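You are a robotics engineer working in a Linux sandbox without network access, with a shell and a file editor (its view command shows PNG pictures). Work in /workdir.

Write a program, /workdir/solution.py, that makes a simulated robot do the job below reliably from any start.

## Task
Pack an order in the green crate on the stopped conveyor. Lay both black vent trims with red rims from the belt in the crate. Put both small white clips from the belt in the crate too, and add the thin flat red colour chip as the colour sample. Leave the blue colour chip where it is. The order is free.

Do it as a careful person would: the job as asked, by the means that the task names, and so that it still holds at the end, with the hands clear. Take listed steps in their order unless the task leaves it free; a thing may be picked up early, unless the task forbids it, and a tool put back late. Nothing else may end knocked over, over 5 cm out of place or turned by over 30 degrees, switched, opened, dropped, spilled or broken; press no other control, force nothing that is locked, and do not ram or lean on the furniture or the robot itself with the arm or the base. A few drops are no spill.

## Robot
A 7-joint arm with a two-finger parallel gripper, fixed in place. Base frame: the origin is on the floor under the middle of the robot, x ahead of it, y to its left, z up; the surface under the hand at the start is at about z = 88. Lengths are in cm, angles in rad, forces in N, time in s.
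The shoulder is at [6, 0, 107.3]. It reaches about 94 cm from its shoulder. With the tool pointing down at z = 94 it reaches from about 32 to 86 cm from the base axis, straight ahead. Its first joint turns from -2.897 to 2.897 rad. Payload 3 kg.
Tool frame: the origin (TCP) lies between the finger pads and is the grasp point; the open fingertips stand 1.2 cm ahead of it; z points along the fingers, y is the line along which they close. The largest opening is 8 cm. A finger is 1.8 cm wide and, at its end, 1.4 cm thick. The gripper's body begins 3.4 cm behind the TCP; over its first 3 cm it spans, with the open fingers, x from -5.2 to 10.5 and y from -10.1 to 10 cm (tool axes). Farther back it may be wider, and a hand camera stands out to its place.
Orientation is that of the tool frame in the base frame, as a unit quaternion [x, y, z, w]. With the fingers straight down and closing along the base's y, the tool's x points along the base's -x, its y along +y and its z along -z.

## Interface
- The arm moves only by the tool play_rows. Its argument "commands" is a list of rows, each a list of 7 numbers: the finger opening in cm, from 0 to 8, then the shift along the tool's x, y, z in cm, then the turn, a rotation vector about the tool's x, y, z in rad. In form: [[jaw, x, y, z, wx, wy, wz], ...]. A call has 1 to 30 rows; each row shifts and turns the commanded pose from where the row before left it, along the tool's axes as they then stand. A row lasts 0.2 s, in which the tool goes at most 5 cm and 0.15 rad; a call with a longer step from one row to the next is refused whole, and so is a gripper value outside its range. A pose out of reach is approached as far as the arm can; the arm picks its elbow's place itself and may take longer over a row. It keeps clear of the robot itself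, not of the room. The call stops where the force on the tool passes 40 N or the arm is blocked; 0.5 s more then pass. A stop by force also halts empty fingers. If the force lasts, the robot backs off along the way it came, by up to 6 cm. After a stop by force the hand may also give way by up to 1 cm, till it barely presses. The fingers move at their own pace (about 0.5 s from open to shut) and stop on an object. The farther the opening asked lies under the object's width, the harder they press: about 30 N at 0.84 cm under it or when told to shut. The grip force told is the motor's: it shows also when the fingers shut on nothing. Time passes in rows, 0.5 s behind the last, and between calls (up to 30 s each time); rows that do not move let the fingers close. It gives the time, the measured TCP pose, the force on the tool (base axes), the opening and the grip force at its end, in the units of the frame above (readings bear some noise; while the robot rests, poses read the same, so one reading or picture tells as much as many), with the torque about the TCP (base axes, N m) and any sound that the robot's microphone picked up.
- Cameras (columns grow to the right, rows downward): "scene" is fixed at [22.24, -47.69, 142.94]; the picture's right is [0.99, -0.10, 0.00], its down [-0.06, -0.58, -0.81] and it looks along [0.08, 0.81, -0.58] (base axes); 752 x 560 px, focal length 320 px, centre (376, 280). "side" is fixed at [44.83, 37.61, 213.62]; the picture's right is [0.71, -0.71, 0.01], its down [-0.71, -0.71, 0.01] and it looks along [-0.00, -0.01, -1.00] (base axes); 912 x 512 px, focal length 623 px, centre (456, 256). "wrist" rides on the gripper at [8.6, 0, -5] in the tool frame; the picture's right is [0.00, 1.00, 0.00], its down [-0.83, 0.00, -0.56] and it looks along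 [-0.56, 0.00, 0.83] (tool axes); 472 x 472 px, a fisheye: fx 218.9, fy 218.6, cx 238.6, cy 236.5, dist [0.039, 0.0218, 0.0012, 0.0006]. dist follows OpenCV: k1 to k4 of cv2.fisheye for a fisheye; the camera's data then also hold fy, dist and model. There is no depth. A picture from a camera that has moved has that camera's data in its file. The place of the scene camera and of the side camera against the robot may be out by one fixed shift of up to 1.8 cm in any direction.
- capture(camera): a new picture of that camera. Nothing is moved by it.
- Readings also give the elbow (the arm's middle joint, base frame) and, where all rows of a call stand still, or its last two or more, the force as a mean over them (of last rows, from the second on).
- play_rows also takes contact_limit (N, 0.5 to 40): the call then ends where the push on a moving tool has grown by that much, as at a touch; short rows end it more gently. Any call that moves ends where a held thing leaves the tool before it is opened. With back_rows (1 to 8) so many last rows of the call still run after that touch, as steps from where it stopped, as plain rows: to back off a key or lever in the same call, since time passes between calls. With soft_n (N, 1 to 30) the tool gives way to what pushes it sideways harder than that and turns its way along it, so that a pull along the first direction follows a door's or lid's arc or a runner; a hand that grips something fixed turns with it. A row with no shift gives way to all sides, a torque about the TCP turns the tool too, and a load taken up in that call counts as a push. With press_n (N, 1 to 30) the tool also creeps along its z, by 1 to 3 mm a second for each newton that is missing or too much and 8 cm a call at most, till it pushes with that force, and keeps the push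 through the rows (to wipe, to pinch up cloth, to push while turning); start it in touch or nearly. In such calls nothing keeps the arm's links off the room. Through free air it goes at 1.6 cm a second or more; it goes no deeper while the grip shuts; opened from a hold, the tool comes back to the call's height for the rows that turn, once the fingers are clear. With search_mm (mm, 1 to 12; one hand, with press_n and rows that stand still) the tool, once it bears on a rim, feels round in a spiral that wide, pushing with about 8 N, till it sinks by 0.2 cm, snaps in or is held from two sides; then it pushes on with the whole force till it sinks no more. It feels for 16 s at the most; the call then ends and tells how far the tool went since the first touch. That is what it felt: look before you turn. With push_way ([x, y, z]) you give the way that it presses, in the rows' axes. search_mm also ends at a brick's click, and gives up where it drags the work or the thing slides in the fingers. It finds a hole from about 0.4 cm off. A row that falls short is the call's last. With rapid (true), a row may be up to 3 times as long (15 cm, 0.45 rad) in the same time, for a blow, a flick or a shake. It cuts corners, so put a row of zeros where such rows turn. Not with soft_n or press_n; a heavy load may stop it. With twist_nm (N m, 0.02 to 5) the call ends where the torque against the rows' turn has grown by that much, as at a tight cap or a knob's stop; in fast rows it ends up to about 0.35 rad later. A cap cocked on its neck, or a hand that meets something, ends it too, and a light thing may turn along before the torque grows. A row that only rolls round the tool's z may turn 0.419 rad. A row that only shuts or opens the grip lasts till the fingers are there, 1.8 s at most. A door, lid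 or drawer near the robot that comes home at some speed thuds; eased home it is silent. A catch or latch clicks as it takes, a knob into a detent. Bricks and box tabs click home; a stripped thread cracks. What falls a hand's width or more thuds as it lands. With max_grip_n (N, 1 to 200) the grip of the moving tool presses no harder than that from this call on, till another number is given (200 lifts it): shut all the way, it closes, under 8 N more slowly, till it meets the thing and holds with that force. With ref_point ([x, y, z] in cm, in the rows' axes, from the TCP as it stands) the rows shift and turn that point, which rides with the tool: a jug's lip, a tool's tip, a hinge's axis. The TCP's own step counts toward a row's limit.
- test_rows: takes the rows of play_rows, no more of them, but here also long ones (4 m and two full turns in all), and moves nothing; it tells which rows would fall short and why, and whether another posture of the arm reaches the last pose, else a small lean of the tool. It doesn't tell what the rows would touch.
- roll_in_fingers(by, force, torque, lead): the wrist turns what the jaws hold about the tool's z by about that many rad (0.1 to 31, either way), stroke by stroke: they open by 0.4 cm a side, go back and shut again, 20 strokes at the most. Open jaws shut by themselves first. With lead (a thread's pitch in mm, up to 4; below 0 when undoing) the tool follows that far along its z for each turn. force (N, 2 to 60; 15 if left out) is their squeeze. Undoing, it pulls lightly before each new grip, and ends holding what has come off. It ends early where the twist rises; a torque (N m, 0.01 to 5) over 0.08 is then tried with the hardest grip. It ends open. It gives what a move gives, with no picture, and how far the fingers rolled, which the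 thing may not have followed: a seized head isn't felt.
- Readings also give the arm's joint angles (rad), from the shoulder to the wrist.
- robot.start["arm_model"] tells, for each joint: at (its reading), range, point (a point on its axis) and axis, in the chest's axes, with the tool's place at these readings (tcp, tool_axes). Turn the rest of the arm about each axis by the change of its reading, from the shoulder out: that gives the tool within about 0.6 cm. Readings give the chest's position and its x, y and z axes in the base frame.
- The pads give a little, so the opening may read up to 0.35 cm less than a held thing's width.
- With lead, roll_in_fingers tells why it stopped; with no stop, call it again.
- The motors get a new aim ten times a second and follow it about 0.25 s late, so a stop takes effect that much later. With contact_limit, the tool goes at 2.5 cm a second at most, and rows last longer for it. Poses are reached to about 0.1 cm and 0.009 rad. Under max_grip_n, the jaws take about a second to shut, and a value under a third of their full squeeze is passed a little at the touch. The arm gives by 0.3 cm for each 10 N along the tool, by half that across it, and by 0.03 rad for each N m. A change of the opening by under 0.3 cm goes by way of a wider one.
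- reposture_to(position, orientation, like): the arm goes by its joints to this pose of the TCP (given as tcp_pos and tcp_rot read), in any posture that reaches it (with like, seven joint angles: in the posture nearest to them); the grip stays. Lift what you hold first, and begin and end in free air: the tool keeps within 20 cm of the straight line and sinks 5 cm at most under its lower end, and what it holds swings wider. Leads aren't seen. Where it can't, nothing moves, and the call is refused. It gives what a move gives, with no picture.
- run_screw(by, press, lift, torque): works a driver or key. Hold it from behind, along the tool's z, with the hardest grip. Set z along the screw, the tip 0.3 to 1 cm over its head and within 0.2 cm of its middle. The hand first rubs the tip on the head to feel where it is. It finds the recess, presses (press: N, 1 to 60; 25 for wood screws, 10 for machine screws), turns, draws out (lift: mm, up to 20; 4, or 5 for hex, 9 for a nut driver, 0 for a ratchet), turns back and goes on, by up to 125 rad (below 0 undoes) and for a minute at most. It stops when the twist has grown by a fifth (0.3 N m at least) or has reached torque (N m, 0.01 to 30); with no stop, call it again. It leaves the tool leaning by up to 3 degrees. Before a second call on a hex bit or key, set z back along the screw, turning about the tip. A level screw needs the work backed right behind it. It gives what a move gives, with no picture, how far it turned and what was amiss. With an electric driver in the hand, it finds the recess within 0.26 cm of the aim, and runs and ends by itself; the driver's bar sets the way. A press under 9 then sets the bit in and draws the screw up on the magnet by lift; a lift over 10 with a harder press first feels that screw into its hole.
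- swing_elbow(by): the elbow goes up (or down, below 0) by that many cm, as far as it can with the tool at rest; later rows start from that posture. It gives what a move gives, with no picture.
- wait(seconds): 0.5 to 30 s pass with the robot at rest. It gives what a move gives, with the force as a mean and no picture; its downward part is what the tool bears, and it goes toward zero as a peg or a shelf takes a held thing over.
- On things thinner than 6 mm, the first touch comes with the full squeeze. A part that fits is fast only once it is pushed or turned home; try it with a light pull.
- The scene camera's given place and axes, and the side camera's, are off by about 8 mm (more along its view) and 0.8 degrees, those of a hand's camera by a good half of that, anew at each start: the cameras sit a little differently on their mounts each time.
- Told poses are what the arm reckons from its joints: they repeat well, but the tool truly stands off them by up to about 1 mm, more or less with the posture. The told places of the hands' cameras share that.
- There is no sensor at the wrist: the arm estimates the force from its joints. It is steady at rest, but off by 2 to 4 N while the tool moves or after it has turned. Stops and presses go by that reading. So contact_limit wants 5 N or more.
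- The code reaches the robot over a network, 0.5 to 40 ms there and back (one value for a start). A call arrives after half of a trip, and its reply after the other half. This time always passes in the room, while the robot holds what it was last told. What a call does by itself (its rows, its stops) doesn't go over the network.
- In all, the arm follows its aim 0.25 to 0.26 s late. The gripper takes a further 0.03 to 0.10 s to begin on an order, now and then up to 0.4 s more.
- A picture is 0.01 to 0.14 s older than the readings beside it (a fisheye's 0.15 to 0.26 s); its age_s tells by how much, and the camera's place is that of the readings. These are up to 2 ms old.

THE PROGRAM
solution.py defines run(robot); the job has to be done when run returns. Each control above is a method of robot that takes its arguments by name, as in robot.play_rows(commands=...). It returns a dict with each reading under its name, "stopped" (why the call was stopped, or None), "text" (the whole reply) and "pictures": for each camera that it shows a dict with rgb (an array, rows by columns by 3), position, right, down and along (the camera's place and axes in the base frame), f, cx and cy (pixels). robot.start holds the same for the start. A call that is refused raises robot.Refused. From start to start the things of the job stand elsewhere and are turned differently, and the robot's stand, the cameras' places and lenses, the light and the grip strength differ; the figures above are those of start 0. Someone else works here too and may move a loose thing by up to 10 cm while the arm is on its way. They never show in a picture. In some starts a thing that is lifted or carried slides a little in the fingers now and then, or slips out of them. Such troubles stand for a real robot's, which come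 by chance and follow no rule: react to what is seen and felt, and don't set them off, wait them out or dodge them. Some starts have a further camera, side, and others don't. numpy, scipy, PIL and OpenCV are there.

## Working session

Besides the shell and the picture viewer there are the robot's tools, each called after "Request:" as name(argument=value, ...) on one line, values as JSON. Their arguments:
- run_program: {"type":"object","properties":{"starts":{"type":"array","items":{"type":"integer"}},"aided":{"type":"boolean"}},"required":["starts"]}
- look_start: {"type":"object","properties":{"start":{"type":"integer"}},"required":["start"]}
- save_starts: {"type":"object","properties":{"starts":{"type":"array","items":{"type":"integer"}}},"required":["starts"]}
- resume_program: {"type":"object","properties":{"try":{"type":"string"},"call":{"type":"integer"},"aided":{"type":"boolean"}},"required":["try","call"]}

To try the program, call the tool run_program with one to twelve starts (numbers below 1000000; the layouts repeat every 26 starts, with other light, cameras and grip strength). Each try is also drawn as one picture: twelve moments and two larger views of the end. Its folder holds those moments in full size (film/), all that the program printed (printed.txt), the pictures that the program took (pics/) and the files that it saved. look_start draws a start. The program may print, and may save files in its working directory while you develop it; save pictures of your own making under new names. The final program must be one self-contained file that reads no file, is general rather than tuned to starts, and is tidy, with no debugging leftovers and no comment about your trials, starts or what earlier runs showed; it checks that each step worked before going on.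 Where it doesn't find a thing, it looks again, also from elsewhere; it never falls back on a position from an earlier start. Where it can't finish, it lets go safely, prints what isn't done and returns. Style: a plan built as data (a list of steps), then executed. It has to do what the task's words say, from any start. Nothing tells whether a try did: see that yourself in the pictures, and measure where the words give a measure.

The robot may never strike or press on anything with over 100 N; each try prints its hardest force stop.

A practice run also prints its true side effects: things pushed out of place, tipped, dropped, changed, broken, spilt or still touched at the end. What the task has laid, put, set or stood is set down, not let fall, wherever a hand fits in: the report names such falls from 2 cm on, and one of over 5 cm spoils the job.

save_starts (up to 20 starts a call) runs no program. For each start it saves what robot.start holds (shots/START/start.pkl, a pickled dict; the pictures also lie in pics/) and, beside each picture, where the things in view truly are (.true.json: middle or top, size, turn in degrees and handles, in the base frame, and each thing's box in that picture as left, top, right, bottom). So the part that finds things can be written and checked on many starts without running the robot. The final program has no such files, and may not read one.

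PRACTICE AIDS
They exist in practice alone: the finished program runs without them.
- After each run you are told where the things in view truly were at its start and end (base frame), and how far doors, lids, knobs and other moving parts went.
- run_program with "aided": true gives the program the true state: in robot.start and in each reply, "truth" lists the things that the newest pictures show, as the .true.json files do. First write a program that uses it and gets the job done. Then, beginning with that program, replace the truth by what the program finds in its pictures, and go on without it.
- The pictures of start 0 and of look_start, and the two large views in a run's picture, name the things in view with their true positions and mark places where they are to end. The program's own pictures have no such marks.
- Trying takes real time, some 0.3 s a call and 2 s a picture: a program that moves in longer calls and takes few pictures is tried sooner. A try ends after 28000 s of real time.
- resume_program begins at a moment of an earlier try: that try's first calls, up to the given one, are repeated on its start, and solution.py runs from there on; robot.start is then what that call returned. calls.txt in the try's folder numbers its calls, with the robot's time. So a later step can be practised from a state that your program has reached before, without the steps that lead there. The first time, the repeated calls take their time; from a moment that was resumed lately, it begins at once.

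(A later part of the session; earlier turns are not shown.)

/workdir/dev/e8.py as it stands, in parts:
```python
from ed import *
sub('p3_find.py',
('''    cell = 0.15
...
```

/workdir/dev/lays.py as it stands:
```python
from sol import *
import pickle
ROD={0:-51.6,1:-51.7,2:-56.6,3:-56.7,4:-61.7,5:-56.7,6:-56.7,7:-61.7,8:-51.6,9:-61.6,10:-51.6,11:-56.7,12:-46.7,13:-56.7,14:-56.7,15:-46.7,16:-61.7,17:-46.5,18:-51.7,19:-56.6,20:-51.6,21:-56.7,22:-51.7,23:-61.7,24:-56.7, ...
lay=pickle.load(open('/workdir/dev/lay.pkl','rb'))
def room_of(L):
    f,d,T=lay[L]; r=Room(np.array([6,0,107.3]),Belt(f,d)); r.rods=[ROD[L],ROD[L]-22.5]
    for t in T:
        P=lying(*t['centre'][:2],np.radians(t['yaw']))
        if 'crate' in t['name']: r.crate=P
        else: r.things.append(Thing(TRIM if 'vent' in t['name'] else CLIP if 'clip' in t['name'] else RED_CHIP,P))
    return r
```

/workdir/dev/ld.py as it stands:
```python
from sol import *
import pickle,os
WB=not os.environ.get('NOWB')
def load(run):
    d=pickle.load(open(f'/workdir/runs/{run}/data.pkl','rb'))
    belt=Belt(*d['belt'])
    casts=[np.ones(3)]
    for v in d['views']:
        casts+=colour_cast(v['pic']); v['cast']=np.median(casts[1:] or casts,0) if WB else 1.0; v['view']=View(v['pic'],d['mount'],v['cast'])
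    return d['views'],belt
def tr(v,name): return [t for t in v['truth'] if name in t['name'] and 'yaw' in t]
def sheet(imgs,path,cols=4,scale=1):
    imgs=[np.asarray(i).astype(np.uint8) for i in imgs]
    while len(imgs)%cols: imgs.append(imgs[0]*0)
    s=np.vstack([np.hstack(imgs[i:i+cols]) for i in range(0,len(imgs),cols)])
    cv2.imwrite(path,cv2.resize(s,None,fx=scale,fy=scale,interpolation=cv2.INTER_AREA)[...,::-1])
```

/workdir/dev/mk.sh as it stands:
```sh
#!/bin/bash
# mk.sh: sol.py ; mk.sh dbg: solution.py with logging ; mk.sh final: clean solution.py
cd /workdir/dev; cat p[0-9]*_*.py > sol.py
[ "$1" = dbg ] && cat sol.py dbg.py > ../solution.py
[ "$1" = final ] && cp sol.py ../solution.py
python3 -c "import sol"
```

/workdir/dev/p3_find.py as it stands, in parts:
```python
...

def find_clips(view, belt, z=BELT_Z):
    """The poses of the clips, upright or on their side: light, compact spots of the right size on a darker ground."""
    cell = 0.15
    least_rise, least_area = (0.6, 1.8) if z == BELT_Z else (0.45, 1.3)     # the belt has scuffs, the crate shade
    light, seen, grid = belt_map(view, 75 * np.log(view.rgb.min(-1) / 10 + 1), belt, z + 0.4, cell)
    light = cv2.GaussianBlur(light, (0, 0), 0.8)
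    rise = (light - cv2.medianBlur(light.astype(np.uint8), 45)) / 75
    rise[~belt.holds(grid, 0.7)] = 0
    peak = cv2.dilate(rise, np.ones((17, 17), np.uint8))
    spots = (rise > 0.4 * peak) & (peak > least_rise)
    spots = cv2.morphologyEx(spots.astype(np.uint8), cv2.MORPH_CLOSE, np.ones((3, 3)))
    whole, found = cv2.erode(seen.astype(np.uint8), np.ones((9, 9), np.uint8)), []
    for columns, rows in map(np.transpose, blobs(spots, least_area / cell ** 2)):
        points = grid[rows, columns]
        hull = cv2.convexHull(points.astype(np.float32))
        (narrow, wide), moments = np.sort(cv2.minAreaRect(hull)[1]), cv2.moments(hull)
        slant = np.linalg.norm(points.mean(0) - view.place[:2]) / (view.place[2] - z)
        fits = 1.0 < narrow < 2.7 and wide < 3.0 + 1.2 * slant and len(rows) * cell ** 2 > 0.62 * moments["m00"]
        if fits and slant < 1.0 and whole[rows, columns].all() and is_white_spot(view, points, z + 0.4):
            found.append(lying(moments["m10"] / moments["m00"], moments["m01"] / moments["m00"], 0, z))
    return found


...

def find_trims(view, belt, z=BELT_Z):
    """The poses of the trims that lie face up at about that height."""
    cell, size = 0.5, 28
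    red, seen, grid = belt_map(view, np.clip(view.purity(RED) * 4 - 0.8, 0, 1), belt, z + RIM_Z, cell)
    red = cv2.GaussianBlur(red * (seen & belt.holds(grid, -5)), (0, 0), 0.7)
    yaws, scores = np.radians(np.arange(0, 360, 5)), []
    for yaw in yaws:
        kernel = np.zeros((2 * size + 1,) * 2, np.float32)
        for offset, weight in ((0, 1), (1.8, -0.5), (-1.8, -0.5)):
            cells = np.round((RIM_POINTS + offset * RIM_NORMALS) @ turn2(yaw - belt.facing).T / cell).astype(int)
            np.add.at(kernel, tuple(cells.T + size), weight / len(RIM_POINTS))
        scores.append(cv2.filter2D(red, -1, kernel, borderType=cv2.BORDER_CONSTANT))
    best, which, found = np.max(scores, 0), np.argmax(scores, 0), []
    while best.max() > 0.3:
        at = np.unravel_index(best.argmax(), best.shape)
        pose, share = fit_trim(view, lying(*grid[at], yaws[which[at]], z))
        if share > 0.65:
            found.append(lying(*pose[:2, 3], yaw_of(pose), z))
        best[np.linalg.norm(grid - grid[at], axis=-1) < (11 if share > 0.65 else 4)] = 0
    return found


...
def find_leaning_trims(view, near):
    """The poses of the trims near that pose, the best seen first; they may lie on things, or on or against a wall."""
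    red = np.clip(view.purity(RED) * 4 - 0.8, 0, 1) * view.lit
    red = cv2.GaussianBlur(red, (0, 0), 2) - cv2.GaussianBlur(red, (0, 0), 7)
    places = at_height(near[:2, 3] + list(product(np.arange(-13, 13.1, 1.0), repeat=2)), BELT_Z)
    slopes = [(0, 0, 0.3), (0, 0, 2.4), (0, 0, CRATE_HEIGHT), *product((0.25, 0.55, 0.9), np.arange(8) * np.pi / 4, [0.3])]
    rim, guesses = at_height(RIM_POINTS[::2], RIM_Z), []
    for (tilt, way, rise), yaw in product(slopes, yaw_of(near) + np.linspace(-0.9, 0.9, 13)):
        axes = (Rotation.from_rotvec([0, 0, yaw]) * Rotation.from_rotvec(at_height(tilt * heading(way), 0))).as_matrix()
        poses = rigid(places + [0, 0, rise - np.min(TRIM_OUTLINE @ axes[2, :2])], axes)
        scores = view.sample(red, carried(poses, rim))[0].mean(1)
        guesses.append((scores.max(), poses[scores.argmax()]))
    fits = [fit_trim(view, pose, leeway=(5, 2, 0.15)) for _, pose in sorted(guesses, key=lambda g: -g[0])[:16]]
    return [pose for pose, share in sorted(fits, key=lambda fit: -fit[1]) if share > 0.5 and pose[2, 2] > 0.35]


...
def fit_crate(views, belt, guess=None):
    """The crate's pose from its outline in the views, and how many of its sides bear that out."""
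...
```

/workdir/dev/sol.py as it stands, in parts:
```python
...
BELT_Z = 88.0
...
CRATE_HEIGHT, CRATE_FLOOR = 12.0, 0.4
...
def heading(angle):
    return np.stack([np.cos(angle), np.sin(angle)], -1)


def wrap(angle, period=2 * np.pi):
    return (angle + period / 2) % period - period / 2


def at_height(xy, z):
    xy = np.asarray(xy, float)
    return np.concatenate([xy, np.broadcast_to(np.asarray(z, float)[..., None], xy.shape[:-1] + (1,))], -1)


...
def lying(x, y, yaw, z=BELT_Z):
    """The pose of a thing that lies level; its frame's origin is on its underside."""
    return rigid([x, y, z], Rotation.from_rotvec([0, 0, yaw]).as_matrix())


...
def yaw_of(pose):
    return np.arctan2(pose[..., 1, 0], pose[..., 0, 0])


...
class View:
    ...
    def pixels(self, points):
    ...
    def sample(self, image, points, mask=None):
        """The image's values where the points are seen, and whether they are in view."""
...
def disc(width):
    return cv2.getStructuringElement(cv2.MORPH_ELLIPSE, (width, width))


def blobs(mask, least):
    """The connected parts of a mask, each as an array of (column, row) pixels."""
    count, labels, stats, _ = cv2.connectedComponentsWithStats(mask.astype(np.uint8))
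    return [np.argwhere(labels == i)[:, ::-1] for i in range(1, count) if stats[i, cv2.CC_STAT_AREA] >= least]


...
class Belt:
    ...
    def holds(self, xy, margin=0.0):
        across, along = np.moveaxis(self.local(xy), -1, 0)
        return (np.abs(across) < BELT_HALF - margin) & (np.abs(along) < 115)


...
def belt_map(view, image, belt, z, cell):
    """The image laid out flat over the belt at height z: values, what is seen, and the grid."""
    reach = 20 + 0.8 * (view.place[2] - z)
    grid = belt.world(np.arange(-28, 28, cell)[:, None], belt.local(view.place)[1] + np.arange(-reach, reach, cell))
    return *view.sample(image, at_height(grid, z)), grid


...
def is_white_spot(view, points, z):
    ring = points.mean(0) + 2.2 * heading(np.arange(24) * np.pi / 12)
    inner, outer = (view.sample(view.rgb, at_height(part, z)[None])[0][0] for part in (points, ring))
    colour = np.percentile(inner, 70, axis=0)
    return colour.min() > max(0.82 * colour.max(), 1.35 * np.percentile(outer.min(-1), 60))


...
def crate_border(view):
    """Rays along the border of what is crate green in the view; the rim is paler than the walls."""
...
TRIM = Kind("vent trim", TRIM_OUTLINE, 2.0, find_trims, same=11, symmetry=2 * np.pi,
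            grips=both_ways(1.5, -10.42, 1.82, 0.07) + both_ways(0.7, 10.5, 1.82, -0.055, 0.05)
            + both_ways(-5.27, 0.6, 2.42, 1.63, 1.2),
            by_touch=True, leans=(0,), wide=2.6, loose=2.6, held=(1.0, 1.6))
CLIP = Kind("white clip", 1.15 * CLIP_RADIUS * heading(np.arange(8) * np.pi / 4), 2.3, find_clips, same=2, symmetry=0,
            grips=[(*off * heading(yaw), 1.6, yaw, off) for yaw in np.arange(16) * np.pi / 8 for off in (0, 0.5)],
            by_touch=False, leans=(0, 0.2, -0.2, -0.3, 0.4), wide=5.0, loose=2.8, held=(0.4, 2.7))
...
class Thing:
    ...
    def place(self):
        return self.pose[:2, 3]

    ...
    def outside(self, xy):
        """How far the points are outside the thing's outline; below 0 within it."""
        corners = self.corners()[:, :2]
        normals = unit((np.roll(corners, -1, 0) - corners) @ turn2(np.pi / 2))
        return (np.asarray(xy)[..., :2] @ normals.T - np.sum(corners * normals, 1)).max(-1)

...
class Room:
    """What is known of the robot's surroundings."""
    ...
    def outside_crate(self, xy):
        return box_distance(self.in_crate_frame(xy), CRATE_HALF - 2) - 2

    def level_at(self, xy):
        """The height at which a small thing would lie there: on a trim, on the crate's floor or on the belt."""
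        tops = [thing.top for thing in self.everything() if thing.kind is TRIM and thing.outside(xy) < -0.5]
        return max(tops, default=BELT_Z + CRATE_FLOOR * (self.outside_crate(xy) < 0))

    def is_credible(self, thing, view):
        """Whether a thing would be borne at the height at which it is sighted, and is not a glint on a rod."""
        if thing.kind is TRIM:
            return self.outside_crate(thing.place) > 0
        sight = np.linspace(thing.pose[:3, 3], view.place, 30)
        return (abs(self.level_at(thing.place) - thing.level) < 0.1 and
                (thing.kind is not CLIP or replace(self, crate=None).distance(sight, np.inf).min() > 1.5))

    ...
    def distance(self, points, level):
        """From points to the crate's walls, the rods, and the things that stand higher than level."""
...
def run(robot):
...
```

```bash
cd /workdir/dev; cat > t_clipv.py <<'E'
# t_clipv.py: the clip finder (variants in clipvar.py) with is_credible on all aided views
from ld import *
from lays import ROD
import glob,sys,pickle,clipvar
from multiprocessing import Pool
def crop(w,p): return cv2.getRectSubPix(np.clip(w.rgb,0,255).astype(np.uint8),(40,40),tuple(map(float,w.pixels(p))))
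def one(run):
    V,belt=load(run); L=int(run.split('start')[1])%26; out={k:([],[]) for k in clipvar.VAR}; last=None
    for i,v in enumerate(V):
        if not v['truth'] or v['step'] in ('sag',) or v['gap']<2: continue
        if last is not None and np.allclose(last,v['p'],atol=.3): continue
        last=v['p']; w=v['view']; C=tr(v,'clip'); cr=tr(v,'green crate')
        trims=[Thing(TRIM,lying(*t['centre'][:2],np.radians(t['yaw']),t['centre'][2]-1)) for t in tr(v,'vent')]
        room=Room(np.zeros(3),belt,lying(*cr[0]['centre'][:2],np.radians(cr[0]['yaw'])) if cr else lying(500,0,0),[ROD[L],ROD[L]-22.5],trims)
        Z={88.0}
        if room.outside_crate(w.place)<15: Z.add(88.4)
        if v['step'] in ('locate','look_at_crate','note_loss') or any(t.outside(np.array(c['centre']))<0 and c['centre'][2]>t.level+.5 for t in trims for c in C): Z|={t.top for t in trims if t.outside(w.place)<12}
        for k,f in clipvar.VAR.items():
            F=[p[:3,3] for z in Z for p in f(w,belt,z) if room.is_credible(Thing(CLIP,p),w)]
            for t in C:
                c=np.array(t['centre']); z=room.level_at(c)
                if z not in Z or c[2]<z-1.2 or c[2]>z+2 or any(abs(q.outside(c))<1.5 and c[2]<q.top-1.2 for q in trims) or not belt.holds(c,1.5): continue
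                if np.linalg.norm(c[:2]-w.place[:2])>0.7*(w.place[2]-88) or not w.sample(w.rgb,c[None,None]+[[[-2,0,0],[2,0,0],[0,2,0],[0,-2,0]]])[1].all(): continue
                if room.distance(np.linspace(c+[0,0,2],w.place,40),np.inf).min()<.6: continue
                e=min([np.linalg.norm(q[:2]-c[:2]) for q in F]+[9])
                out[k][0].append((run,i,0 if z==88 else 1 if z==88.4 else 2,t['tilt'],e,crop(w,c)))
            for q in F:
                if min([np.linalg.norm(q[:2]-t['centre'][:2]) for t in C]+[9])>2.2: out[k][1].append((run,i,round(q[2],1),q[:2].round(1),0,crop(w,q+[0,0,.4])))
    return out
if __name__=='__main__':
    runs=[d.split('/')[-2] for p in (sys.argv[1:] or ['03[02-9]','029','018']) for d in sorted(glob.glob(f'/workdir/runs/{p}_start*/data.pkl'))]
    with Pool(2) as P: R=P.map(one,runs,1)
    pickle.dump(R,open('clipv.pkl','wb'))
    for k in clipvar.VAR:
        O=sum([r[k][0] for r in R],[]); FP=sum([r[k][1] for r in R],[]); s=''
        for z in range(3):
            for side in (0,1):
                e=np.array([o[4] for o in O if o[2]==z and (o[3]>20)==side])
                if len(e): s+=f" {'BCT'[z]}{'us'[side]} {(e>1.5).sum()}/{len(e)} ({np.percentile(np.append(e[e<1.5],0),90):.2f})"
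        print(k,s,'false',[sum(1 for f in FP if (0 if f[2]==88 else 1 if f[2]==88.4 else 2)==z) for z in range(3)])
E
cat > clipvar.py <<'E'
from sol import *
def fc(view, belt, z, floor=0.85, share=0.4, rises=(0.6,0.45), opening=0):
    cell = 0.15
    least_rise, least_area = (rises[0], 1.8) if z == BELT_Z else (rises[1], 1.3)
    light, seen, grid = belt_map(view, 75 * np.log(view.rgb.min(-1) / 10 + 1), belt, z + 0.4, cell)
    on_belt = belt.holds(grid, 0.7)
    if not (seen & on_belt).any(): return []
    light = cv2.GaussianBlur(light, (0, 0), 0.8)
    ground = cv2.medianBlur(light.astype(np.uint8), 45)
    if floor and z != 88.4: ground = np.maximum(ground, np.median(light[seen & on_belt]) + 75*np.log(floor))
    rise = (light - ground) / 75 * on_belt
    peak = cv2.dilate(rise, np.ones((17, 17), np.uint8))
    spots = (rise > share * peak) & (peak > least_rise)
    spots = cv2.morphologyEx(spots.astype(np.uint8), cv2.MORPH_CLOSE, np.ones((3, 3)))
    if opening: spots = cv2.morphologyEx(spots, cv2.MORPH_OPEN, disc(opening))
    whole, found = cv2.erode(seen.astype(np.uint8), np.ones((9, 9), np.uint8)), []
    for columns, rows in map(np.transpose, blobs(spots, least_area / cell ** 2)):
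        points = grid[rows, columns]
        hull = cv2.convexHull(points.astype(np.float32))
        (narrow, wide), moments = np.sort(cv2.minAreaRect(hull)[1]), cv2.moments(hull)
        slant = np.linalg.norm(points.mean(0) - view.place[:2]) / (view.place[2] - z)
        fits = 1.0 < narrow < 2.7 and wide < 3.0 + 1.2 * slant and len(rows) * cell ** 2 > 0.62 * moments["m00"]
        if fits and slant < 1.0 and whole[rows, columns].all() and is_white_spot(view, points, z + 0.4):
            found.append(lying(moments["m10"] / moments["m00"], moments["m01"] / moments["m00"], 0, z))
    return found
VAR={'now':find_clips,'floor':fc,'floor+open':partial(fc,opening=5)}
E
while pgrep -f t_reg.py >/dev/null; do sleep 5; done; cat reg0.txt; time python3 t_clipv.py
```

```text
017_start138 ['SURVEY the crate is not clearly seen']
031_start1004 ['white clip 1']
41 {'crate': [0.15, 0.26, 0.38], 'vent trim': [0.24, 0.41, 0.59], 'white clip': [0.22, 0.36, 0.54], 'red chip': [0.18, 0.31, 0.5]}
now  Bu 0/277 (0.35) Bs 0/13 (0.70) Cu 11/345 (0.32) Cs 4/32 (0.60) Tu 0/3 (0.42) Ts 9/14 (0.99) false [3, 10, 162]
floor  Bu 0/277 (0.35) Bs 0/13 (0.70) Cu 11/345 (0.32) Cs 4/32 (0.60) Tu 0/3 (0.43) Ts 7/14 (1.01) false [3, 10, 155]
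floor+open  Bu 4/277 (0.36) Bs 2/13 (0.63) Cu 11/345 (0.33) Cs 12/32 (0.76) Tu 0/3 (0.43) Ts 3/14 (0.95) false [4, 12, 198]
real	5m52.213s
user	10m37.433s
sys	0m35.412s
```

```bash
cd /workdir/dev; cat > t_clips.py <<'E'
from ld import *
import sys
R=pickle.load(open('clipv.pkl','rb')); k=sys.argv[1]
O=sum([r[k][0] for r in R],[]); FP=sum([r[k][1] for r in R],[])
M=[o for o in O if o[4]>1.5][:24]; A=[f for f in FP if f[2]<88.5][:24]; B=[f for f in FP if f[2]>88.5]; B=B[::max(1,len(B)//36)][:36]
def pad(L): return [cv2.resize(o[5],None,fx=2.5,fy=2.5,interpolation=cv2.INTER_CUBIC) for o in L]+[np.zeros((100,100,3))]*(-len(L)%12)
for L in (M,A,B): print([(o[0][-3:],o[1],o[2]) for o in L])
sheet(pad(M)+pad(A)+pad(B),'s.png',12)
E
python3 t_clips.py floor
```

```text
[('210', 26, 2), ('210', 28, 2), ('210', 31, 2), ('210', 34, 2), ('210', 36, 2), ('210', 46, 2), ('210', 48, 2), ('210', 58, 1), ('210', 76, 1), ('210', 84, 1), ('210', 92, 1), ('210', 100, 1), ('211', 22, 1), ('211', 24, 1), ('182', 25, 1), ('182', 27, 1), ('167', 22, 1), ('167', 23, 1), ('167', 24, 1), ('167', 25, 1), ('167', 26, 1), ('167', 33, 1)]
[('203', 24, np.float64(88.0)), ('203', 52, np.float64(88.4)), ('205', 19, np.float64(88.4)), ('205', 19, np.float64(88.4)), ('209', 37, np.float64(88.4)), ('209', 45, np.float64(88.4)), ('209', 61, np.float64(88.4)), ('211', 5, np.float64(88.0)), ('182', 28, np.float64(88.0)), ('167', 16, np.float64(88.4)), ('167', 23, np.float64(88.4)), ('167', 25, np.float64(88.4)), ('175', 20, np.float64(88.4))]
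[('200', 26, np.float64(90.0)), ('205', 25, np.float64(90.5)), ('208', 17, np.float64(90.0)), ('209', 86, np.float64(90.6)), ('210', 48, np.float64(90.0)), ('210', 54, np.float64(92.7)), ('210', 74, np.float64(92.7)), ('210', 90, np.float64(92.7)), ('210', 106, np.float64(92.7)), ('210', 110, np.float64(92.7)), ('211', 34, np.float64(92.1)), ('211', 35, np.float64(92.1)), ('213', 44, np.float64(90.0)), ('214', 23, np.float64(90.0)), ('214', 32, np.float64(90.0)), ('165', 34, np.float64(90.6)), ('158', 16, np.float64(92.4)), ('158', 24, np.float64(92.4)), ('159', 18, np.float64(92.4)), ('159', 21, np.float64(92.4)), ('159', 23, np.float64(92.4)), ('163', 18, np.float64(92.4)), ('166', 24, np.float64(90.4)), ('167', 18, np.float64(92.4)), ('167', 18, np.float64(92.4)), ('167', 20, np.float64(92.4)), ('167', 22, np.float64(92.4)), ('167', 22, np.float64(92.4)), ('167', 23, np.float64(92.4)), ('167', 24, np.float64(92.4)), ('167', 25, np.float64(92.4)), ('173', 24, np.float64(92.4)), ('174', 20, np.float64(92.4)), ('174', 24, np.float64(92.4)), ('175', 16, np.float64(92.4)), ('175', 25, np.float64(92.4))]
```

View /workdir/dev/s.png

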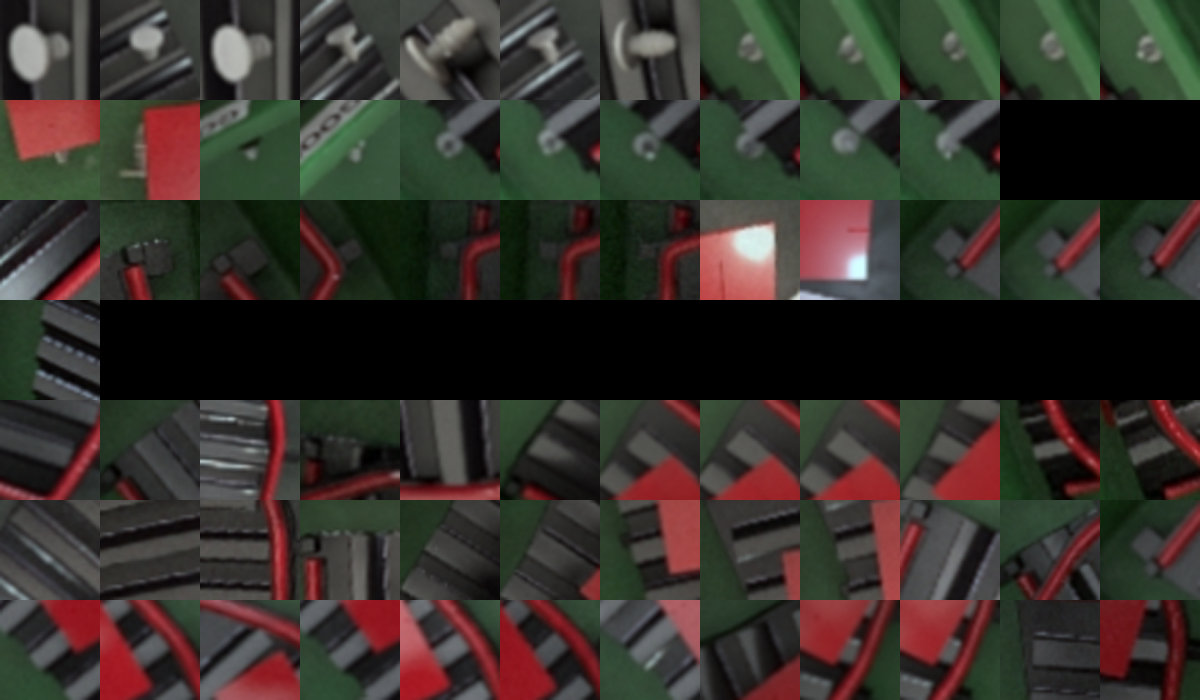

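```bash
cd /workdir/dev; cat > t_clipf.py <<'E'
from ld import *
from lays import ROD
import glob,sys,pickle
from multiprocessing import Pool
cv2.setNumThreads(1)
def cands(view,belt,z):
    cell=0.15
    rgb, seen, grid = belt_map(view, view.rgb, belt, z + 0.4, cell)
    on=belt.holds(grid, 0.7)
    if not (seen&on).any(): return
    gm=np.median(rgb[seen&on][::7].max(-1))
    light = cv2.GaussianBlur(75*np.log(np.minimum(np.minimum(rgb[...,0],rgb[...,1]),rgb[...,2])/10+1), (0, 0), 0.8)
    ground=cv2.medianBlur(light.astype(np.uint8), 45)
    whole= cv2.erode(seen.astype(np.uint8), np.ones((9, 9), np.uint8))
    for var,floor in enumerate((0.5,0.75,1.0)):
        rise = (light - np.maximum(ground,75*np.log(floor*gm/10+1))) / 75*on
        peak = cv2.dilate(rise, np.ones((17, 17), np.uint8))
        spots = cv2.morphologyEx(((rise > 0.4 * peak)&(peak>.2)).astype(np.uint8), cv2.MORPH_CLOSE, np.ones((3, 3)))
        n,lab,st,_=cv2.connectedComponentsWithStats(spots)
        for j in range(1,n):
            x,y,w,h,a=st[j]
            if not 0.8/cell**2<a<12/cell**2: continue
            rows,columns=np.nonzero(lab[y:y+h,x:x+w]==j); rows+=y; columns+=x
            hull = cv2.convexHull(grid[rows, columns].astype(np.float32))
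            (narrow, wide), moments = np.sort(cv2.minAreaRect(hull)[1]), cv2.moments(hull)
            if not .8<narrow<3.2 or wide>5 or not whole[rows,columns].all(): continue
            middle = np.array([moments["m10"], moments["m01"]]) / moments["m00"]
            slant = np.linalg.norm(middle - view.place[:2]) / (view.place[2] - z)
            if slant>1.0: continue
            outer=view.sample(view.rgb,at_height(middle+2.2*heading(np.arange(24)*np.pi/12),z+.4)[None])[0][0]
            c=np.percentile(rgb[rows,columns],70,axis=0)
            yield middle,[var,narrow,wide,a*cell**2,a*cell**2/moments['m00'],slant,c.min(),c.min()/c.max(),np.percentile(outer.min(-1),60),np.percentile(outer.max(-1),50),gm,rise[rows,columns].max()]
def crop(w,p): return cv2.getRectSubPix(np.clip(w.rgb,0,255).astype(np.uint8),(40,40),tuple(map(float,w.pixels(p))))
def one(run):
    V,belt=load(run); L=int(run.split('start')[1])%26; out=[]; tru=[]; last=None
    for i,v in enumerate(V):
        if not v['truth'] or v['step'] in ('sag',) or v['gap']<2: continue
        if last is not None and np.allclose(last,v['p'],atol=.3): continue
        last=v['p']; w=v['view']; C=tr(v,'clip'); cr=tr(v,'green crate')
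        trims=[Thing(TRIM,lying(*t['centre'][:2],np.radians(t['yaw']),t['centre'][2]-1)) for t in tr(v,'vent')]
        room=Room(np.zeros(3),belt,lying(*cr[0]['centre'][:2],np.radians(cr[0]['yaw'])) if cr else lying(500,0,0),[ROD[L],ROD[L]-22.5],trims)
        Z={88.0}
        if room.outside_crate(w.place)<15: Z.add(88.4)
        if v['step'] in ('locate','look_at_crate','note_loss') or any(t.outside(np.array(c['centre']))<0 and c['centre'][2]>t.level+.5 for t in trims for c in C): Z|={t.top for t in trims if t.outside(w.place)<12}
        ids={}
        for k,t in enumerate(C):
            c=np.array(t['centre']); z=room.level_at(c)
            if z not in Z or c[2]<z-1.2 or c[2]>z+2 or any(abs(q.outside(c))<1.5 and c[2]<q.top-1.2 for q in trims) or not belt.holds(c,1.5): continue
            if np.linalg.norm(c[:2]-w.place[:2])>0.7*(w.place[2]-88) or not w.sample(w.rgb,c[None,None]+[[[-2,0,0],[2,0,0],[0,2,0],[0,-2,0]]])[1].all(): continue
            if room.distance(np.linspace(c+[0,0,2],w.place,40),np.inf).min()<.6: continue
            ids[k]=int(run[:3])*1e8+int(run.split('start')[1])*1e4+i*10+k; tru.append(((ids[k],0 if z==88 else 1 if z==88.4 else 2,t['tilt']>20),crop(w,c)))
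        for z in Z:
            for m,f in cands(w,belt,z):
                if not room.is_credible(Thing(CLIP,lying(*m,0,z)),w): continue
                d=[np.linalg.norm(m-t['centre'][:2]) for t in C]+[9]; k=int(np.argmin(d))
                out.append(((ids.get(k,-1) if d[k]<1.5 else 0 if d[k]>2.5 else -1,0 if z==88 else 1 if z==88.4 else 2,*f,int(run.split('start')[1]),i),crop(w,at_height(m,z+.4))))
    return out,tru
if __name__=='__main__':
    runs=[d.split('/')[-2] for p in (sys.argv[1:] or ['03[02-9]','029','018']) for d in sorted(glob.glob(f'/workdir/runs/{p}_start*/data.pkl'))]
    with Pool(2) as P: R=P.map(one,runs,1)
    pickle.dump((sum([r[0] for r in R],[]),sum([r[1] for r in R],[])),open('clipf.pkl','wb'))
E
time python3 t_clipf.py
cat > t_clipg.py <<'E'
from ld import *
np.set_printoptions(precision=2,suppress=True,linewidth=200)
C,T=pickle.load(open('clipf.pkl','rb')); R=np.array([c[0] for c in C]); TT=np.array([t[0] for t in T],float)
id_,cls,var,narrow,wide,area,fill,slant,cmin,grey,gmin,gmax,gm,rise,run,i=R.T
shape=(narrow>1.0)&(narrow<2.7)&(wide<3+1.2*slant)&(grey>.82)&(cmin>1.35*gmin)
def ev(ok,name):
    s=''
    for z in range(3):
        for side in (0,1):
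            t=TT[(TT[:,1]==z)&(TT[:,2]==side),0]; s+=f" {'BCT'[z]}{'us'[side]} {(~np.isin(t,id_[ok])).sum()}/{len(t)}"
    print(name,s,'false',[int((ok&(id_==0)&(cls==z)).sum()) for z in range(3)])
if __name__=='__main__':
    for v in range(3):
        for z in range(3):
            for lab,m in (('true',id_>0),('false',id_==0)):
                k=shape&(var==v)&(cls==z)&m&(area>1.3)&(fill>.55)
                if k.any(): print(v,'BCT'[z],lab,k.sum(),'rise',np.percentile(rise[k],[0,2,10,50,90,98,100]),'c/gm',np.percentile((cmin/gm)[k],[0,2,10,50,90,98,100]),'c/gmax',np.percentile((cmin/gmax)[k],[0,2,10,90,98]))
E
python3 t_clipg.py
```

```text
0 B true 289 rise [0.7  0.77 0.83 1.   1.21 1.33 1.37] c/gm [1.76 2.07 2.3  2.79 3.22 3.52 3.82] c/gmax [0.91 1.86 2.   3.02 3.3 ]
0 B false 6 rise [0.39 0.39 0.39 0.44 0.78 0.94 0.98] c/gm [1.74 1.74 1.74 1.89 3.03 3.69 3.85] c/gmax [1.18 1.18 1.18 1.89 2.2 ]
0 C true 361 rise [0.59 0.69 0.77 0.86 0.99 1.09 1.18] c/gm [1.25 1.49 1.6  1.85 2.08 2.29 2.53] c/gmax [1.24 1.36 1.44 1.68 1.78]
0 C false 8 rise [0.28 0.28 0.3  0.42 0.62 0.68 0.69] c/gm [0.66 0.67 0.75 0.99 1.21 1.4  1.44] c/gmax [0.86 0.87 0.9  1.38 1.4 ]
0 T true 8 rise [0.84 0.86 0.97 1.29 1.48 1.49 1.49] c/gm [2.14 2.15 2.19 2.51 2.69 2.76 2.78] c/gmax [1.89 1.93 2.09 5.29 6.34]
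0 T false 136 rise [0.21 0.27 0.36 0.51 0.85 0.94 0.96] c/gm [0.64 0.68 0.85 1.23 1.54 1.92 2.27] c/gmax [0.57 0.7  0.9  1.72 2.42]
1 B true 289 rise [0.7  0.77 0.83 1.   1.21 1.33 1.36] c/gm [1.78 2.07 2.3  2.79 3.22 3.52 3.82] c/gmax [0.91 1.86 2.   3.02 3.3 ]
1 B false 7 rise [0.3  0.31 0.35 0.42 0.74 0.93 0.98] c/gm [0.99 1.08 1.44 1.84 2.87 3.66 3.85] c/gmax [1.18 1.18 1.19 1.81 2.19]
1 C true 361 rise [0.49 0.69 0.75 0.84 0.96 1.09 1.18] c/gm [1.26 1.52 1.61 1.85 2.08 2.29 2.53] c/gmax [1.26 1.36 1.44 1.68 1.78]
1 C false 2 rise [0.25 0.26 0.3  0.47 0.65 0.68 0.69] c/gm [0.98 0.99 1.03 1.21 1.4  1.43 1.44] c/gmax [1.24 1.24 1.26 1.39 1.41]
1 T true 9 rise [0.84 0.87 0.99 1.11 1.17 1.17 1.17] c/gm [2.14 2.15 2.2  2.5  2.69 2.76 2.78] c/gmax [1.89 1.93 2.12 5.07 6.07]
1 T false 123 rise [0.23 0.25 0.32 0.49 0.63 0.67 0.8 ] c/gm [0.97 0.98 1.03 1.33 1.55 2.01 2.27] c/gmax [0.59 0.78 0.9  1.82 2.45]
2 B true 290 rise [0.6  0.76 0.81 0.98 1.16 1.27 1.33] c/gm [1.82 2.05 2.31 2.8  3.22 3.52 3.84] c/gmax [0.91 1.87 1.99 3.04 3.29]
2 B false 6 rise [0.39 0.39 0.39 0.44 0.78 0.94 0.98] c/gm [1.74 1.74 1.74 1.89 3.03 3.69 3.85] c/gmax [1.18 1.18 1.18 1.89 2.2 ]
2 C true 364 rise [0.25 0.5  0.54 0.67 0.79 0.9  1.  ] c/gm [1.3  1.59 1.67 1.88 2.1  2.31 2.53] c/gmax [1.24 1.35 1.46 1.73 1.81]
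2 T true 13 rise [0.66 0.7  0.81 0.87 0.96 0.99 1.  ] c/gm [1.85 1.92 2.17 2.51 2.75 2.82 2.84] c/gmax [1.9  1.97 2.19 4.95 6.16]
2 T false 111 rise [0.2  0.2  0.22 0.31 0.42 0.58 0.62] c/gm [1.18 1.21 1.24 1.36 1.57 2.1  2.27] c/gmax [0.69 0.83 1.16 2.03 2.86]
real	2m6.080s
user	3m17.229s
sys	0m38.382s
```

```bash
cd /workdir/dev; cat > t_x.py <<'E'
from t_clipg import *
for rc,ro,aa,fl in ((.4,.58,1.3,.62),(.4,.58,1.3,.55),(.35,.55,1.3,.5),(.35,.55,1.0,.5),(.4,.6,1.5,.5),(.3,.55,1.0,.45)):
    ok=shape&(var==2)&(rise>np.where(cls==1,rc,ro))&(area>aa)&(fill>fl); ev(ok,str((rc,ro,aa,fl)))
ok=shape&(var==2)&(rise>np.where(cls==1,.35,.55))&(area>1.3)&(fill>.5)
M=[t[1] for t in T if t[0][0] not in id_[ok]]; F=[C[j][1] for j in np.flatnonzero(ok&(id_==0))]
print(R[ok&(id_==0)][:,1:]); print([int(t[0][0]) for t in T if t[0][0] not in id_[ok]])
def pad(L): return [cv2.resize(o,None,fx=2.5,fy=2.5,interpolation=cv2.INTER_CUBIC) for o in L]+[np.zeros((100,100,3))]*(-len(L)%12)
sheet(pad(M)+pad(F),'s.png',12)
E
python3 t_x.py
```

```text
(0.4, 0.58, 1.3, 0.62)  Bu 0/277 Bs 0/13 Cu 5/345 Cs 9/32 Tu 0/3 Ts 4/14 false [1, 0, 2]
(0.4, 0.58, 1.3, 0.55)  Bu 0/277 Bs 0/13 Cu 5/345 Cs 9/32 Tu 0/3 Ts 4/14 false [1, 0, 2]
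(0.35, 0.55, 1.3, 0.5)  Bu 0/277 Bs 0/13 Cu 5/345 Cs 9/32 Tu 0/3 Ts 4/14 false [2, 0, 5]
(0.35, 0.55, 1.0, 0.5)  Bu 0/277 Bs 0/13 Cu 5/345 Cs 6/32 Tu 0/3 Ts 4/14 false [2, 0, 6]
(0.4, 0.6, 1.5, 0.5)  Bu 0/277 Bs 0/13 Cu 6/345 Cs 15/32 Tu 0/3 Ts 4/14 false [1, 0, 1]
(0.3, 0.55, 1.0, 0.45)  Bu 0/277 Bs 0/13 Cu 5/345 Cs 6/32 Tu 0/3 Ts 4/14 false [2, 0, 6]
[[  0.     2.     1.85   2.64   3.06   0.87   0.92 141.73   0.88  84.69  94.68  64.15   0.58 203.    24.  ]
 [  2.     2.     1.08   1.46   1.3    1.09   0.92 142.68   0.9   82.32  92.02  64.42   0.57 203.    24.  ]
 [  2.     2.     1.2    2.85   1.84   0.73   0.59 112.06   0.96  69.58  70.75  68.36   0.59 208.    17.  ]
 [  2.     2.     1.11   2.61   1.35   0.73   0.84 143.82   0.9   72.52  70.76  66.31   0.58 210.    51.  ]
 [  0.     2.     2.52   3.17   6.55   1.07   0.64 215.88   0.94  91.23  94.66  56.01   0.98 211.     5.  ]
 [  2.     2.     1.2    1.8    2.18   1.16   0.66 139.24   0.96  81.81  89.21  61.37   0.57 213.    28.  ]
 [  2.     2.     1.91   2.33   3.58   1.04   0.63  99.18   0.92  48.68  74.67  57.91   0.62 167.    24.  ]]
[3202090231, 3202090251, 3202100261, 3202100361, 3202100461, 3202100481, 3202110220, 3202110240, 2901820211, 2901820231, 2901820251, 2901820271, 2901820401, 1801670221, 1801670231, 1801670241, 1801670251, 1801670331]
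```

View /workdir/dev/s.png

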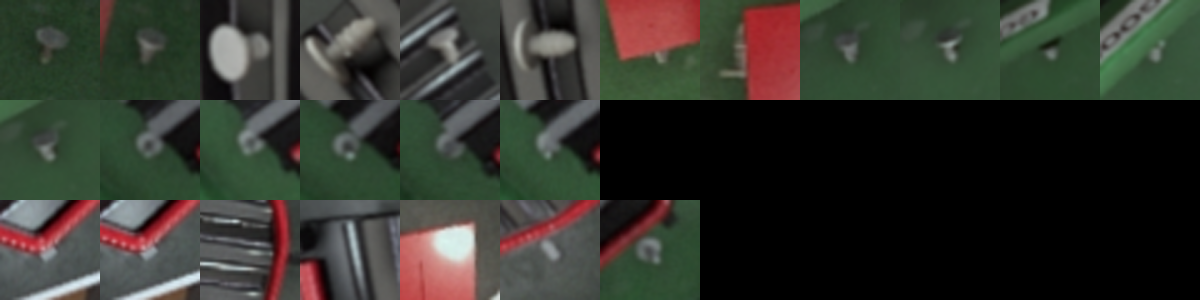

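```bash
cd /workdir/dev; cat > t_x.py <<'E'
from t_clipg import *
for k in (3202090231, 3202090251, 3202100261, 3202100361, 3202100461, 3202100481,2901820211, 2901820231,2901820401):
    print(k); print(R[(id_==k)&(var>0)][:,2:-2])
sh=(narrow>1.0)&(narrow<2.9)&(wide<3.3+1.2*slant)&(grey>.82)&(cmin>1.35*gmin)
for v,rc,ro,aa,fl in ((1,.45,.6,1.3,.55),(1,.45,.6,1.1,.55),(1,.5,.6,1.1,.55),(2,.35,.6,.9,.55)):
    ok=sh&(var==np.where(cls==1,v,2))&(rise>np.where(cls==1,rc,ro))&(area>np.where(cls==1,aa,1.5))&(fill>fl); ev(ok,str((v,rc,ro,aa,fl)))
E
python3 t_x.py
```

```text
3202090231
[[ 1.    1.65  2.1   2.86  1.09  0.3  71.53  0.94 37.12 56.65 56.68  0.49]
 [ 2.    1.17  1.91  1.93  1.12  0.3  73.58  0.95 37.42 56.48 56.68  0.25]]
3202090251
[[ 1.    1.69  1.73  1.84  1.01  0.32 83.24  0.94 35.88 54.58 55.04  0.8 ]
 [ 2.    1.05  1.2   1.03  1.21  0.32 91.87  0.96 35.54 54.1  55.04  0.56]]
3202100261
[]
3202100361
[]
3202100461
[]
3202100481
[]
2901820211
[[  1.     1.35   1.5    1.82   1.17   0.38  97.68   0.94  48.98  71.73  67.06   0.67]
 [  2.     1.05   1.2    1.1    1.21   0.38 102.92   0.95  49.07  71.93  67.06   0.43]]
2901820231
[[  1.     1.35   1.5    1.53   1.06   0.29 112.29   0.94  54.38  78.27  70.82   0.78]
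 [  2.     1.05   1.35   1.06   1.08   0.29 116.38   0.92  54.41  78.17  70.82   0.55]]
2901820401
[[  1.     1.35   1.5    1.67   1.1    0.38 108.69   0.94  51.19  76.12  69.17   0.73]
 [  2.     0.9    1.2    1.12   1.23   0.39 111.62   0.93  51.33  75.94  69.17   0.48]]
(1, 0.45, 0.6, 1.3, 0.55)  Bu 0/277 Bs 0/13 Cu 12/345 Cs 4/32 Tu 0/3 Ts 4/14 false [2, 1, 1]
(1, 0.45, 0.6, 1.1, 0.55)  Bu 0/277 Bs 0/13 Cu 12/345 Cs 4/32 Tu 0/3 Ts 4/14 false [2, 1, 1]
(1, 0.5, 0.6, 1.1, 0.55)  Bu 0/277 Bs 0/13 Cu 12/345 Cs 5/32 Tu 0/3 Ts 4/14 false [2, 1, 1]
(2, 0.35, 0.6, 0.9, 0.55)  Bu 0/277 Bs 0/13 Cu 5/345 Cs 6/32 Tu 0/3 Ts 4/14 false [2, 0, 1]
```

```bash
cd /workdir/dev; cat > clipvar.py <<'E'
from sol import *
cv2.setNumThreads(1)
def fc(view, belt, z=BELT_Z):
    """The poses of the clips, upright or on their side: white, compact spots of the right size on a darker ground."""
    cell = 0.15
    rgb, seen, grid = belt_map(view, view.rgb, belt, z + 0.4, cell)
    seen &= belt.holds(grid, -1)
    if not seen.any():
        return []
    ground = np.median(rgb[seen][::7].max(-1))
    least_rise, least_light = (0.45, 1.25 * ground) if z == BELT_Z + CRATE_FLOOR else (0.6, 1.8 * ground)
    light = cv2.GaussianBlur(75 * np.log(np.minimum.reduce(cv2.split(rgb)) / 10 + 1), (0, 0), 0.8)
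    around = np.maximum(cv2.medianBlur(light.astype(np.uint8), 45), 75 * np.log(0.75 * ground / 10 + 1))
    rise = (light - around) / 75 * belt.holds(grid, 0.7)
    peak = cv2.dilate(rise, np.ones((17, 17), np.uint8))
    whole, found = cv2.erode(seen.astype(np.uint8), np.ones((9, 9), np.uint8)), []
    for share in (0.4, 0.62):       # the higher share parts a clip from lighter things that it touches
        spots = ((rise > share * peak) & (peak > least_rise)).astype(np.uint8)
        for columns, rows in map(np.transpose, blobs(cv2.morphologyEx(spots, cv2.MORPH_CLOSE, np.ones((3, 3))), 1.3 / cell ** 2)):
            points = grid[rows, columns]
            hull = cv2.convexHull(points.astype(np.float32))
            (narrow, wide), moments = np.sort(cv2.minAreaRect(hull)[1]), cv2.moments(hull)
            slant = np.linalg.norm(points.mean(0) - view.place[:2]) / (view.place[2] - z)
            fits = 1.0 < narrow < 2.8 and wide < 3.2 + 1.2 * slant and len(rows) * cell ** 2 > 0.55 * moments["m00"]
            if fits and slant < 1.0 and whole[rows, columns].all() and is_white_spot(view, points, z + 0.4) and np.percentile(rgb[rows,columns],70,axis=0).min()>least_light:
                p=lying(moments["m10"] / moments["m00"], moments["m01"] / moments["m00"], 0, z)
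                if all(np.linalg.norm(p-q)>2 for q in found): found.append(p)
    return found
VAR={'two':fc}
E
time python3 t_clipv.py; python3 t_clips.py two
```

```text
two  Bu 0/277 (0.35) Bs 0/13 (0.70) Cu 9/345 (0.32) Cs 4/32 (0.60) Tu 0/3 (0.43) Ts 3/14 (0.96) false [7, 3, 3]
[('210', 36, 2), ('210', 46, 2), ('210', 48, 2), ('210', 58, 1), ('210', 76, 1), ('210', 84, 1), ('210', 100, 1), ('211', 22, 1), ('211', 24, 1), ('182', 25, 1), ('182', 27, 1), ('167', 22, 1), ('167', 23, 1), ('167', 24, 1), ('167', 25, 1), ('167', 33, 1)]
[('203', 24, np.float64(88.0)), ('208', 6, np.float64(88.0)), ('211', 5, np.float64(88.0)), ('211', 6, np.float64(88.0)), ('182', 6, np.float64(88.0)), ('182', 28, np.float64(88.0)), ('182', 47, np.float64(88.4)), ('182', 50, np.float64(88.4)), ('159', 5, np.float64(88.0)), ('175', 20, np.float64(88.4))]
[('201', 29, np.float64(90.0)), ('201', 62, np.float64(90.0)), ('167', 20, np.float64(92.4))]
real	1m25.319s
user	2m32.820s
sys	0m10.236s
```

View /workdir/dev/s.png

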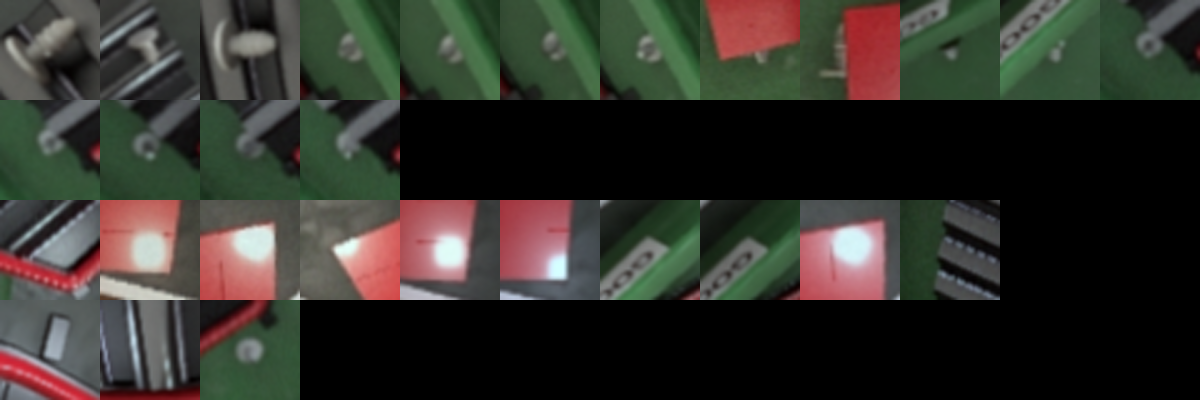

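```bash
cd /workdir/dev; cat ed.py; python3 - <<'E'
import re
p='p3_find.py'; s=open(p).read()
a=s.index('def find_clips('); b=s.index('def find_trims(')
s=s[:a]+'''def light_spots(rise, least_rise, least_cells):
    """Patches of cells that stand out; the higher share parts a patch from fainter things that it touches."""
    peak = cv2.dilate(rise, np.ones((17, 17), np.uint8))
    for share in (0.4, 0.62):
        spots = ((rise > share * peak) & (peak > least_rise)).astype(np.uint8)
        yield from map(np.transpose, blobs(cv2.morphologyEx(spots, cv2.MORPH_CLOSE, np.ones((3, 3))), least_cells))


def is_white_spot(view, points, z, least):
    ring = points.mean(0) + 2.2 * heading(np.arange(24) * np.pi / 12)
    inner, outer = (view.sample(view.rgb, at_height(part, z)[None])[0][0] for part in (points, ring))
    colour = np.percentile(inner, 70, axis=0)
    return colour.min() > max(least, 0.82 * colour.max(), 1.35 * np.percentile(outer.min(-1), 60))


def find_clips(view, belt, z=BELT_Z):
    """The poses of the clips, upright or on their side: white, compact spots of the right size on a darker ground."""
    cell = 0.15
    rgb, seen, grid = belt_map(view, view.rgb, belt, z + 0.4, cell)
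    seen &= belt.holds(grid, -1)
    if not seen.any():
        return []
    ground, shaded = np.median(rgb[seen][::7].max(-1)), abs(z - BELT_Z - CRATE_FLOOR) < 0.1
    light = cv2.GaussianBlur(75 * np.log(np.minimum.reduce(cv2.split(rgb)) / 10 + 1), (0, 0), 0.8)
    around = np.maximum(cv2.medianBlur(light.astype(np.uint8), 45), 75 * np.log(0.75 * ground / 10 + 1))
    rise = (light - around) / 75 * belt.holds(grid, 0.7)
    whole, found = cv2.erode(seen.astype(np.uint8), np.ones((9, 9), np.uint8)), []
    for columns, rows in light_spots(rise, 0.45 if shaded else 0.6, 1.3 / cell ** 2):
        points = grid[rows, columns]
        hull = cv2.convexHull(points.astype(np.float32))
        (narrow, wide), moments = np.sort(cv2.minAreaRect(hull)[1]), cv2.moments(hull)
        slant = np.linalg.norm(points.mean(0) - view.place[:2]) / (view.place[2] - z)
        fits = 1.0 < narrow < 2.8 and wide < 3.2 + 1.2 * slant and len(rows) * cell ** 2 > 0.55 * moments["m00"]
        fresh = all(np.linalg.norm(points.mean(0) - pose[:2, 3]) > 2 for pose in found)
        if (fits and fresh and slant < 1.0 and whole[rows, columns].all() and
                is_white_spot(view, points, z + 0.4, (1.25 if shaded else 1.8) * ground)):
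            found.append(lying(moments["m10"] / moments["m00"], moments["m01"] / moments["m00"], 0, z))
    return found


'''+s[b:]
s=s.replace('''    slopes = [(0, 0, 0.3), (0, 0, 2.4), (0, 0, CRATE_HEIGHT), *product((0.25, 0.55, 0.9), np.arange(8) * np.pi / 4, [0.3])]
''','''    slopes = [*product([0], [0], (0.3, 2.4, CRATE_HEIGHT)),
              *product((0.25, 0.55, 0.9), np.arange(8) * np.pi / 4, [0.3])]
''')
open(p,'w').write(s)
E
./mk.sh
cat > t_cratef.py <<'E'
# t_cratef.py: cache crate borders of all views that look at the crate (with the run's crate as reference), for fit experiments
from ld import *
import glob,sys
from multiprocessing import Pool
cv2.setNumThreads(1)
def one(run):
    V,belt=load(run); out=[]; last=None
    for i,v in enumerate(V):
        if not v['truth'] or v['step'] in ('sag','calibrate','sight'): continue
        if last is not None and np.allclose(last,v['p'],atol=.3): continue
        last=v['p']; cr=tr(v,'green crate')
        if not cr or cr[0]['tilt']>3: continue
        w=v['view']; c=cr[0]
        if np.linalg.norm(w.place[:2]-c['centre'][:2])>35: continue
        g=lying(*c['centre'][:2],np.radians(c['yaw']))
        for guess in (None,):
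            f,s=fit_crate([w],belt,guess)
            if f is not None: out.append((run,i,v['step'],s,np.linalg.norm(f[:2,3]-g[:2,3]),abs(np.degrees(wrap(yaw_of(f)-yaw_of(g),np.pi))),np.linalg.norm(w.place[:2]-c['centre'][:2])))
    return out
if __name__=='__main__':
    runs=[d.split('/')[-2] for p in (sys.argv[1:] or ['03[02-9]','029','01[78]']) for d in sorted(glob.glob(f'/workdir/runs/{p}_start*/data.pkl'))]
    with Pool(2) as P: R=sum(P.map(one,runs,1),[])
    ok=[r for r in R if r[3]>=3]; L=[r for r in R if r[2]=='look_at_crate']
    print(len(R),'accepted',len(ok),'look_at_crate',len(L),'of them accepted',sum(r[3]>=3 for r in L),'err',np.percentile([r[4] for r in ok],[50,90,99]).round(2))
    for r in ok:
        if r[4]>1 or r[5]>2: print(r[:4],np.round(r[4:],1))
E
time python3 t_cratef.py
```

```text
def sub(f,*pairs):
    s=open(f).read()
    for a,b in pairs:
        assert s.count(a)==1,(f,a,s.count(a))
        s=s.replace(a,b)
    open(f,'w').write(s)
def cut(f,a,b,new):
    s=open(f).read(); i=s.index(a); j=s.index(b,i) if b else len(s)
    open(f,'w').write(s[:i]+new+s[j:])
415 accepted 395 look_at_crate 182 of them accepted 173 err [0.21 0.44 7.61]
('030_start200', 0, 'survey', np.int64(3)) [10.5  0.9  9.6]
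('030_start201', 27, 'locate', np.int64(3)) [ 5.5  0.8 21.2]
('032_start210', 0, 'survey', np.int64(3)) [7.6 1.  6.6]
('032_start210', 55, 'look_at_crate', np.int64(3)) [4.8 0.1 6.9]
('029_start182', 46, 'look_at_crate', np.int64(3)) [ 8.2  5.4 20.7]
('029_start182', 63, 'look_at_crate', np.int64(3)) [23.7  5.2 29.3]
('018_start174', 4, 'survey', np.int64(3)) [10.4 88.8  9.2]
real	1m0.699s
user	1m54.320s
sys	0m4.797s
```

```bash
cd /workdir/dev
cat > t_x.py <<'E'
from ld import *
imgs=[]
for run,i in (('030_start200',0),('030_start201',27),('032_start210',0),('032_start210',55),('029_start182',46),('029_start182',63),('018_start174',4),('017_start138',0)):
    V,belt=load(run); v=V[i]['view']
    im=np.clip(v.rgb,0,255).astype(np.uint8).copy()
    r=crate_border(v)
    for p in v.pixels(v.place+r*20): cv2.circle(im,tuple(int(a) for a in p),1,(255,0,255),-1)
    imgs.append(im[:380])
sheet(imgs,'s.png',4,.8)
E
python3 t_x.py
```

```text
(no output)
```

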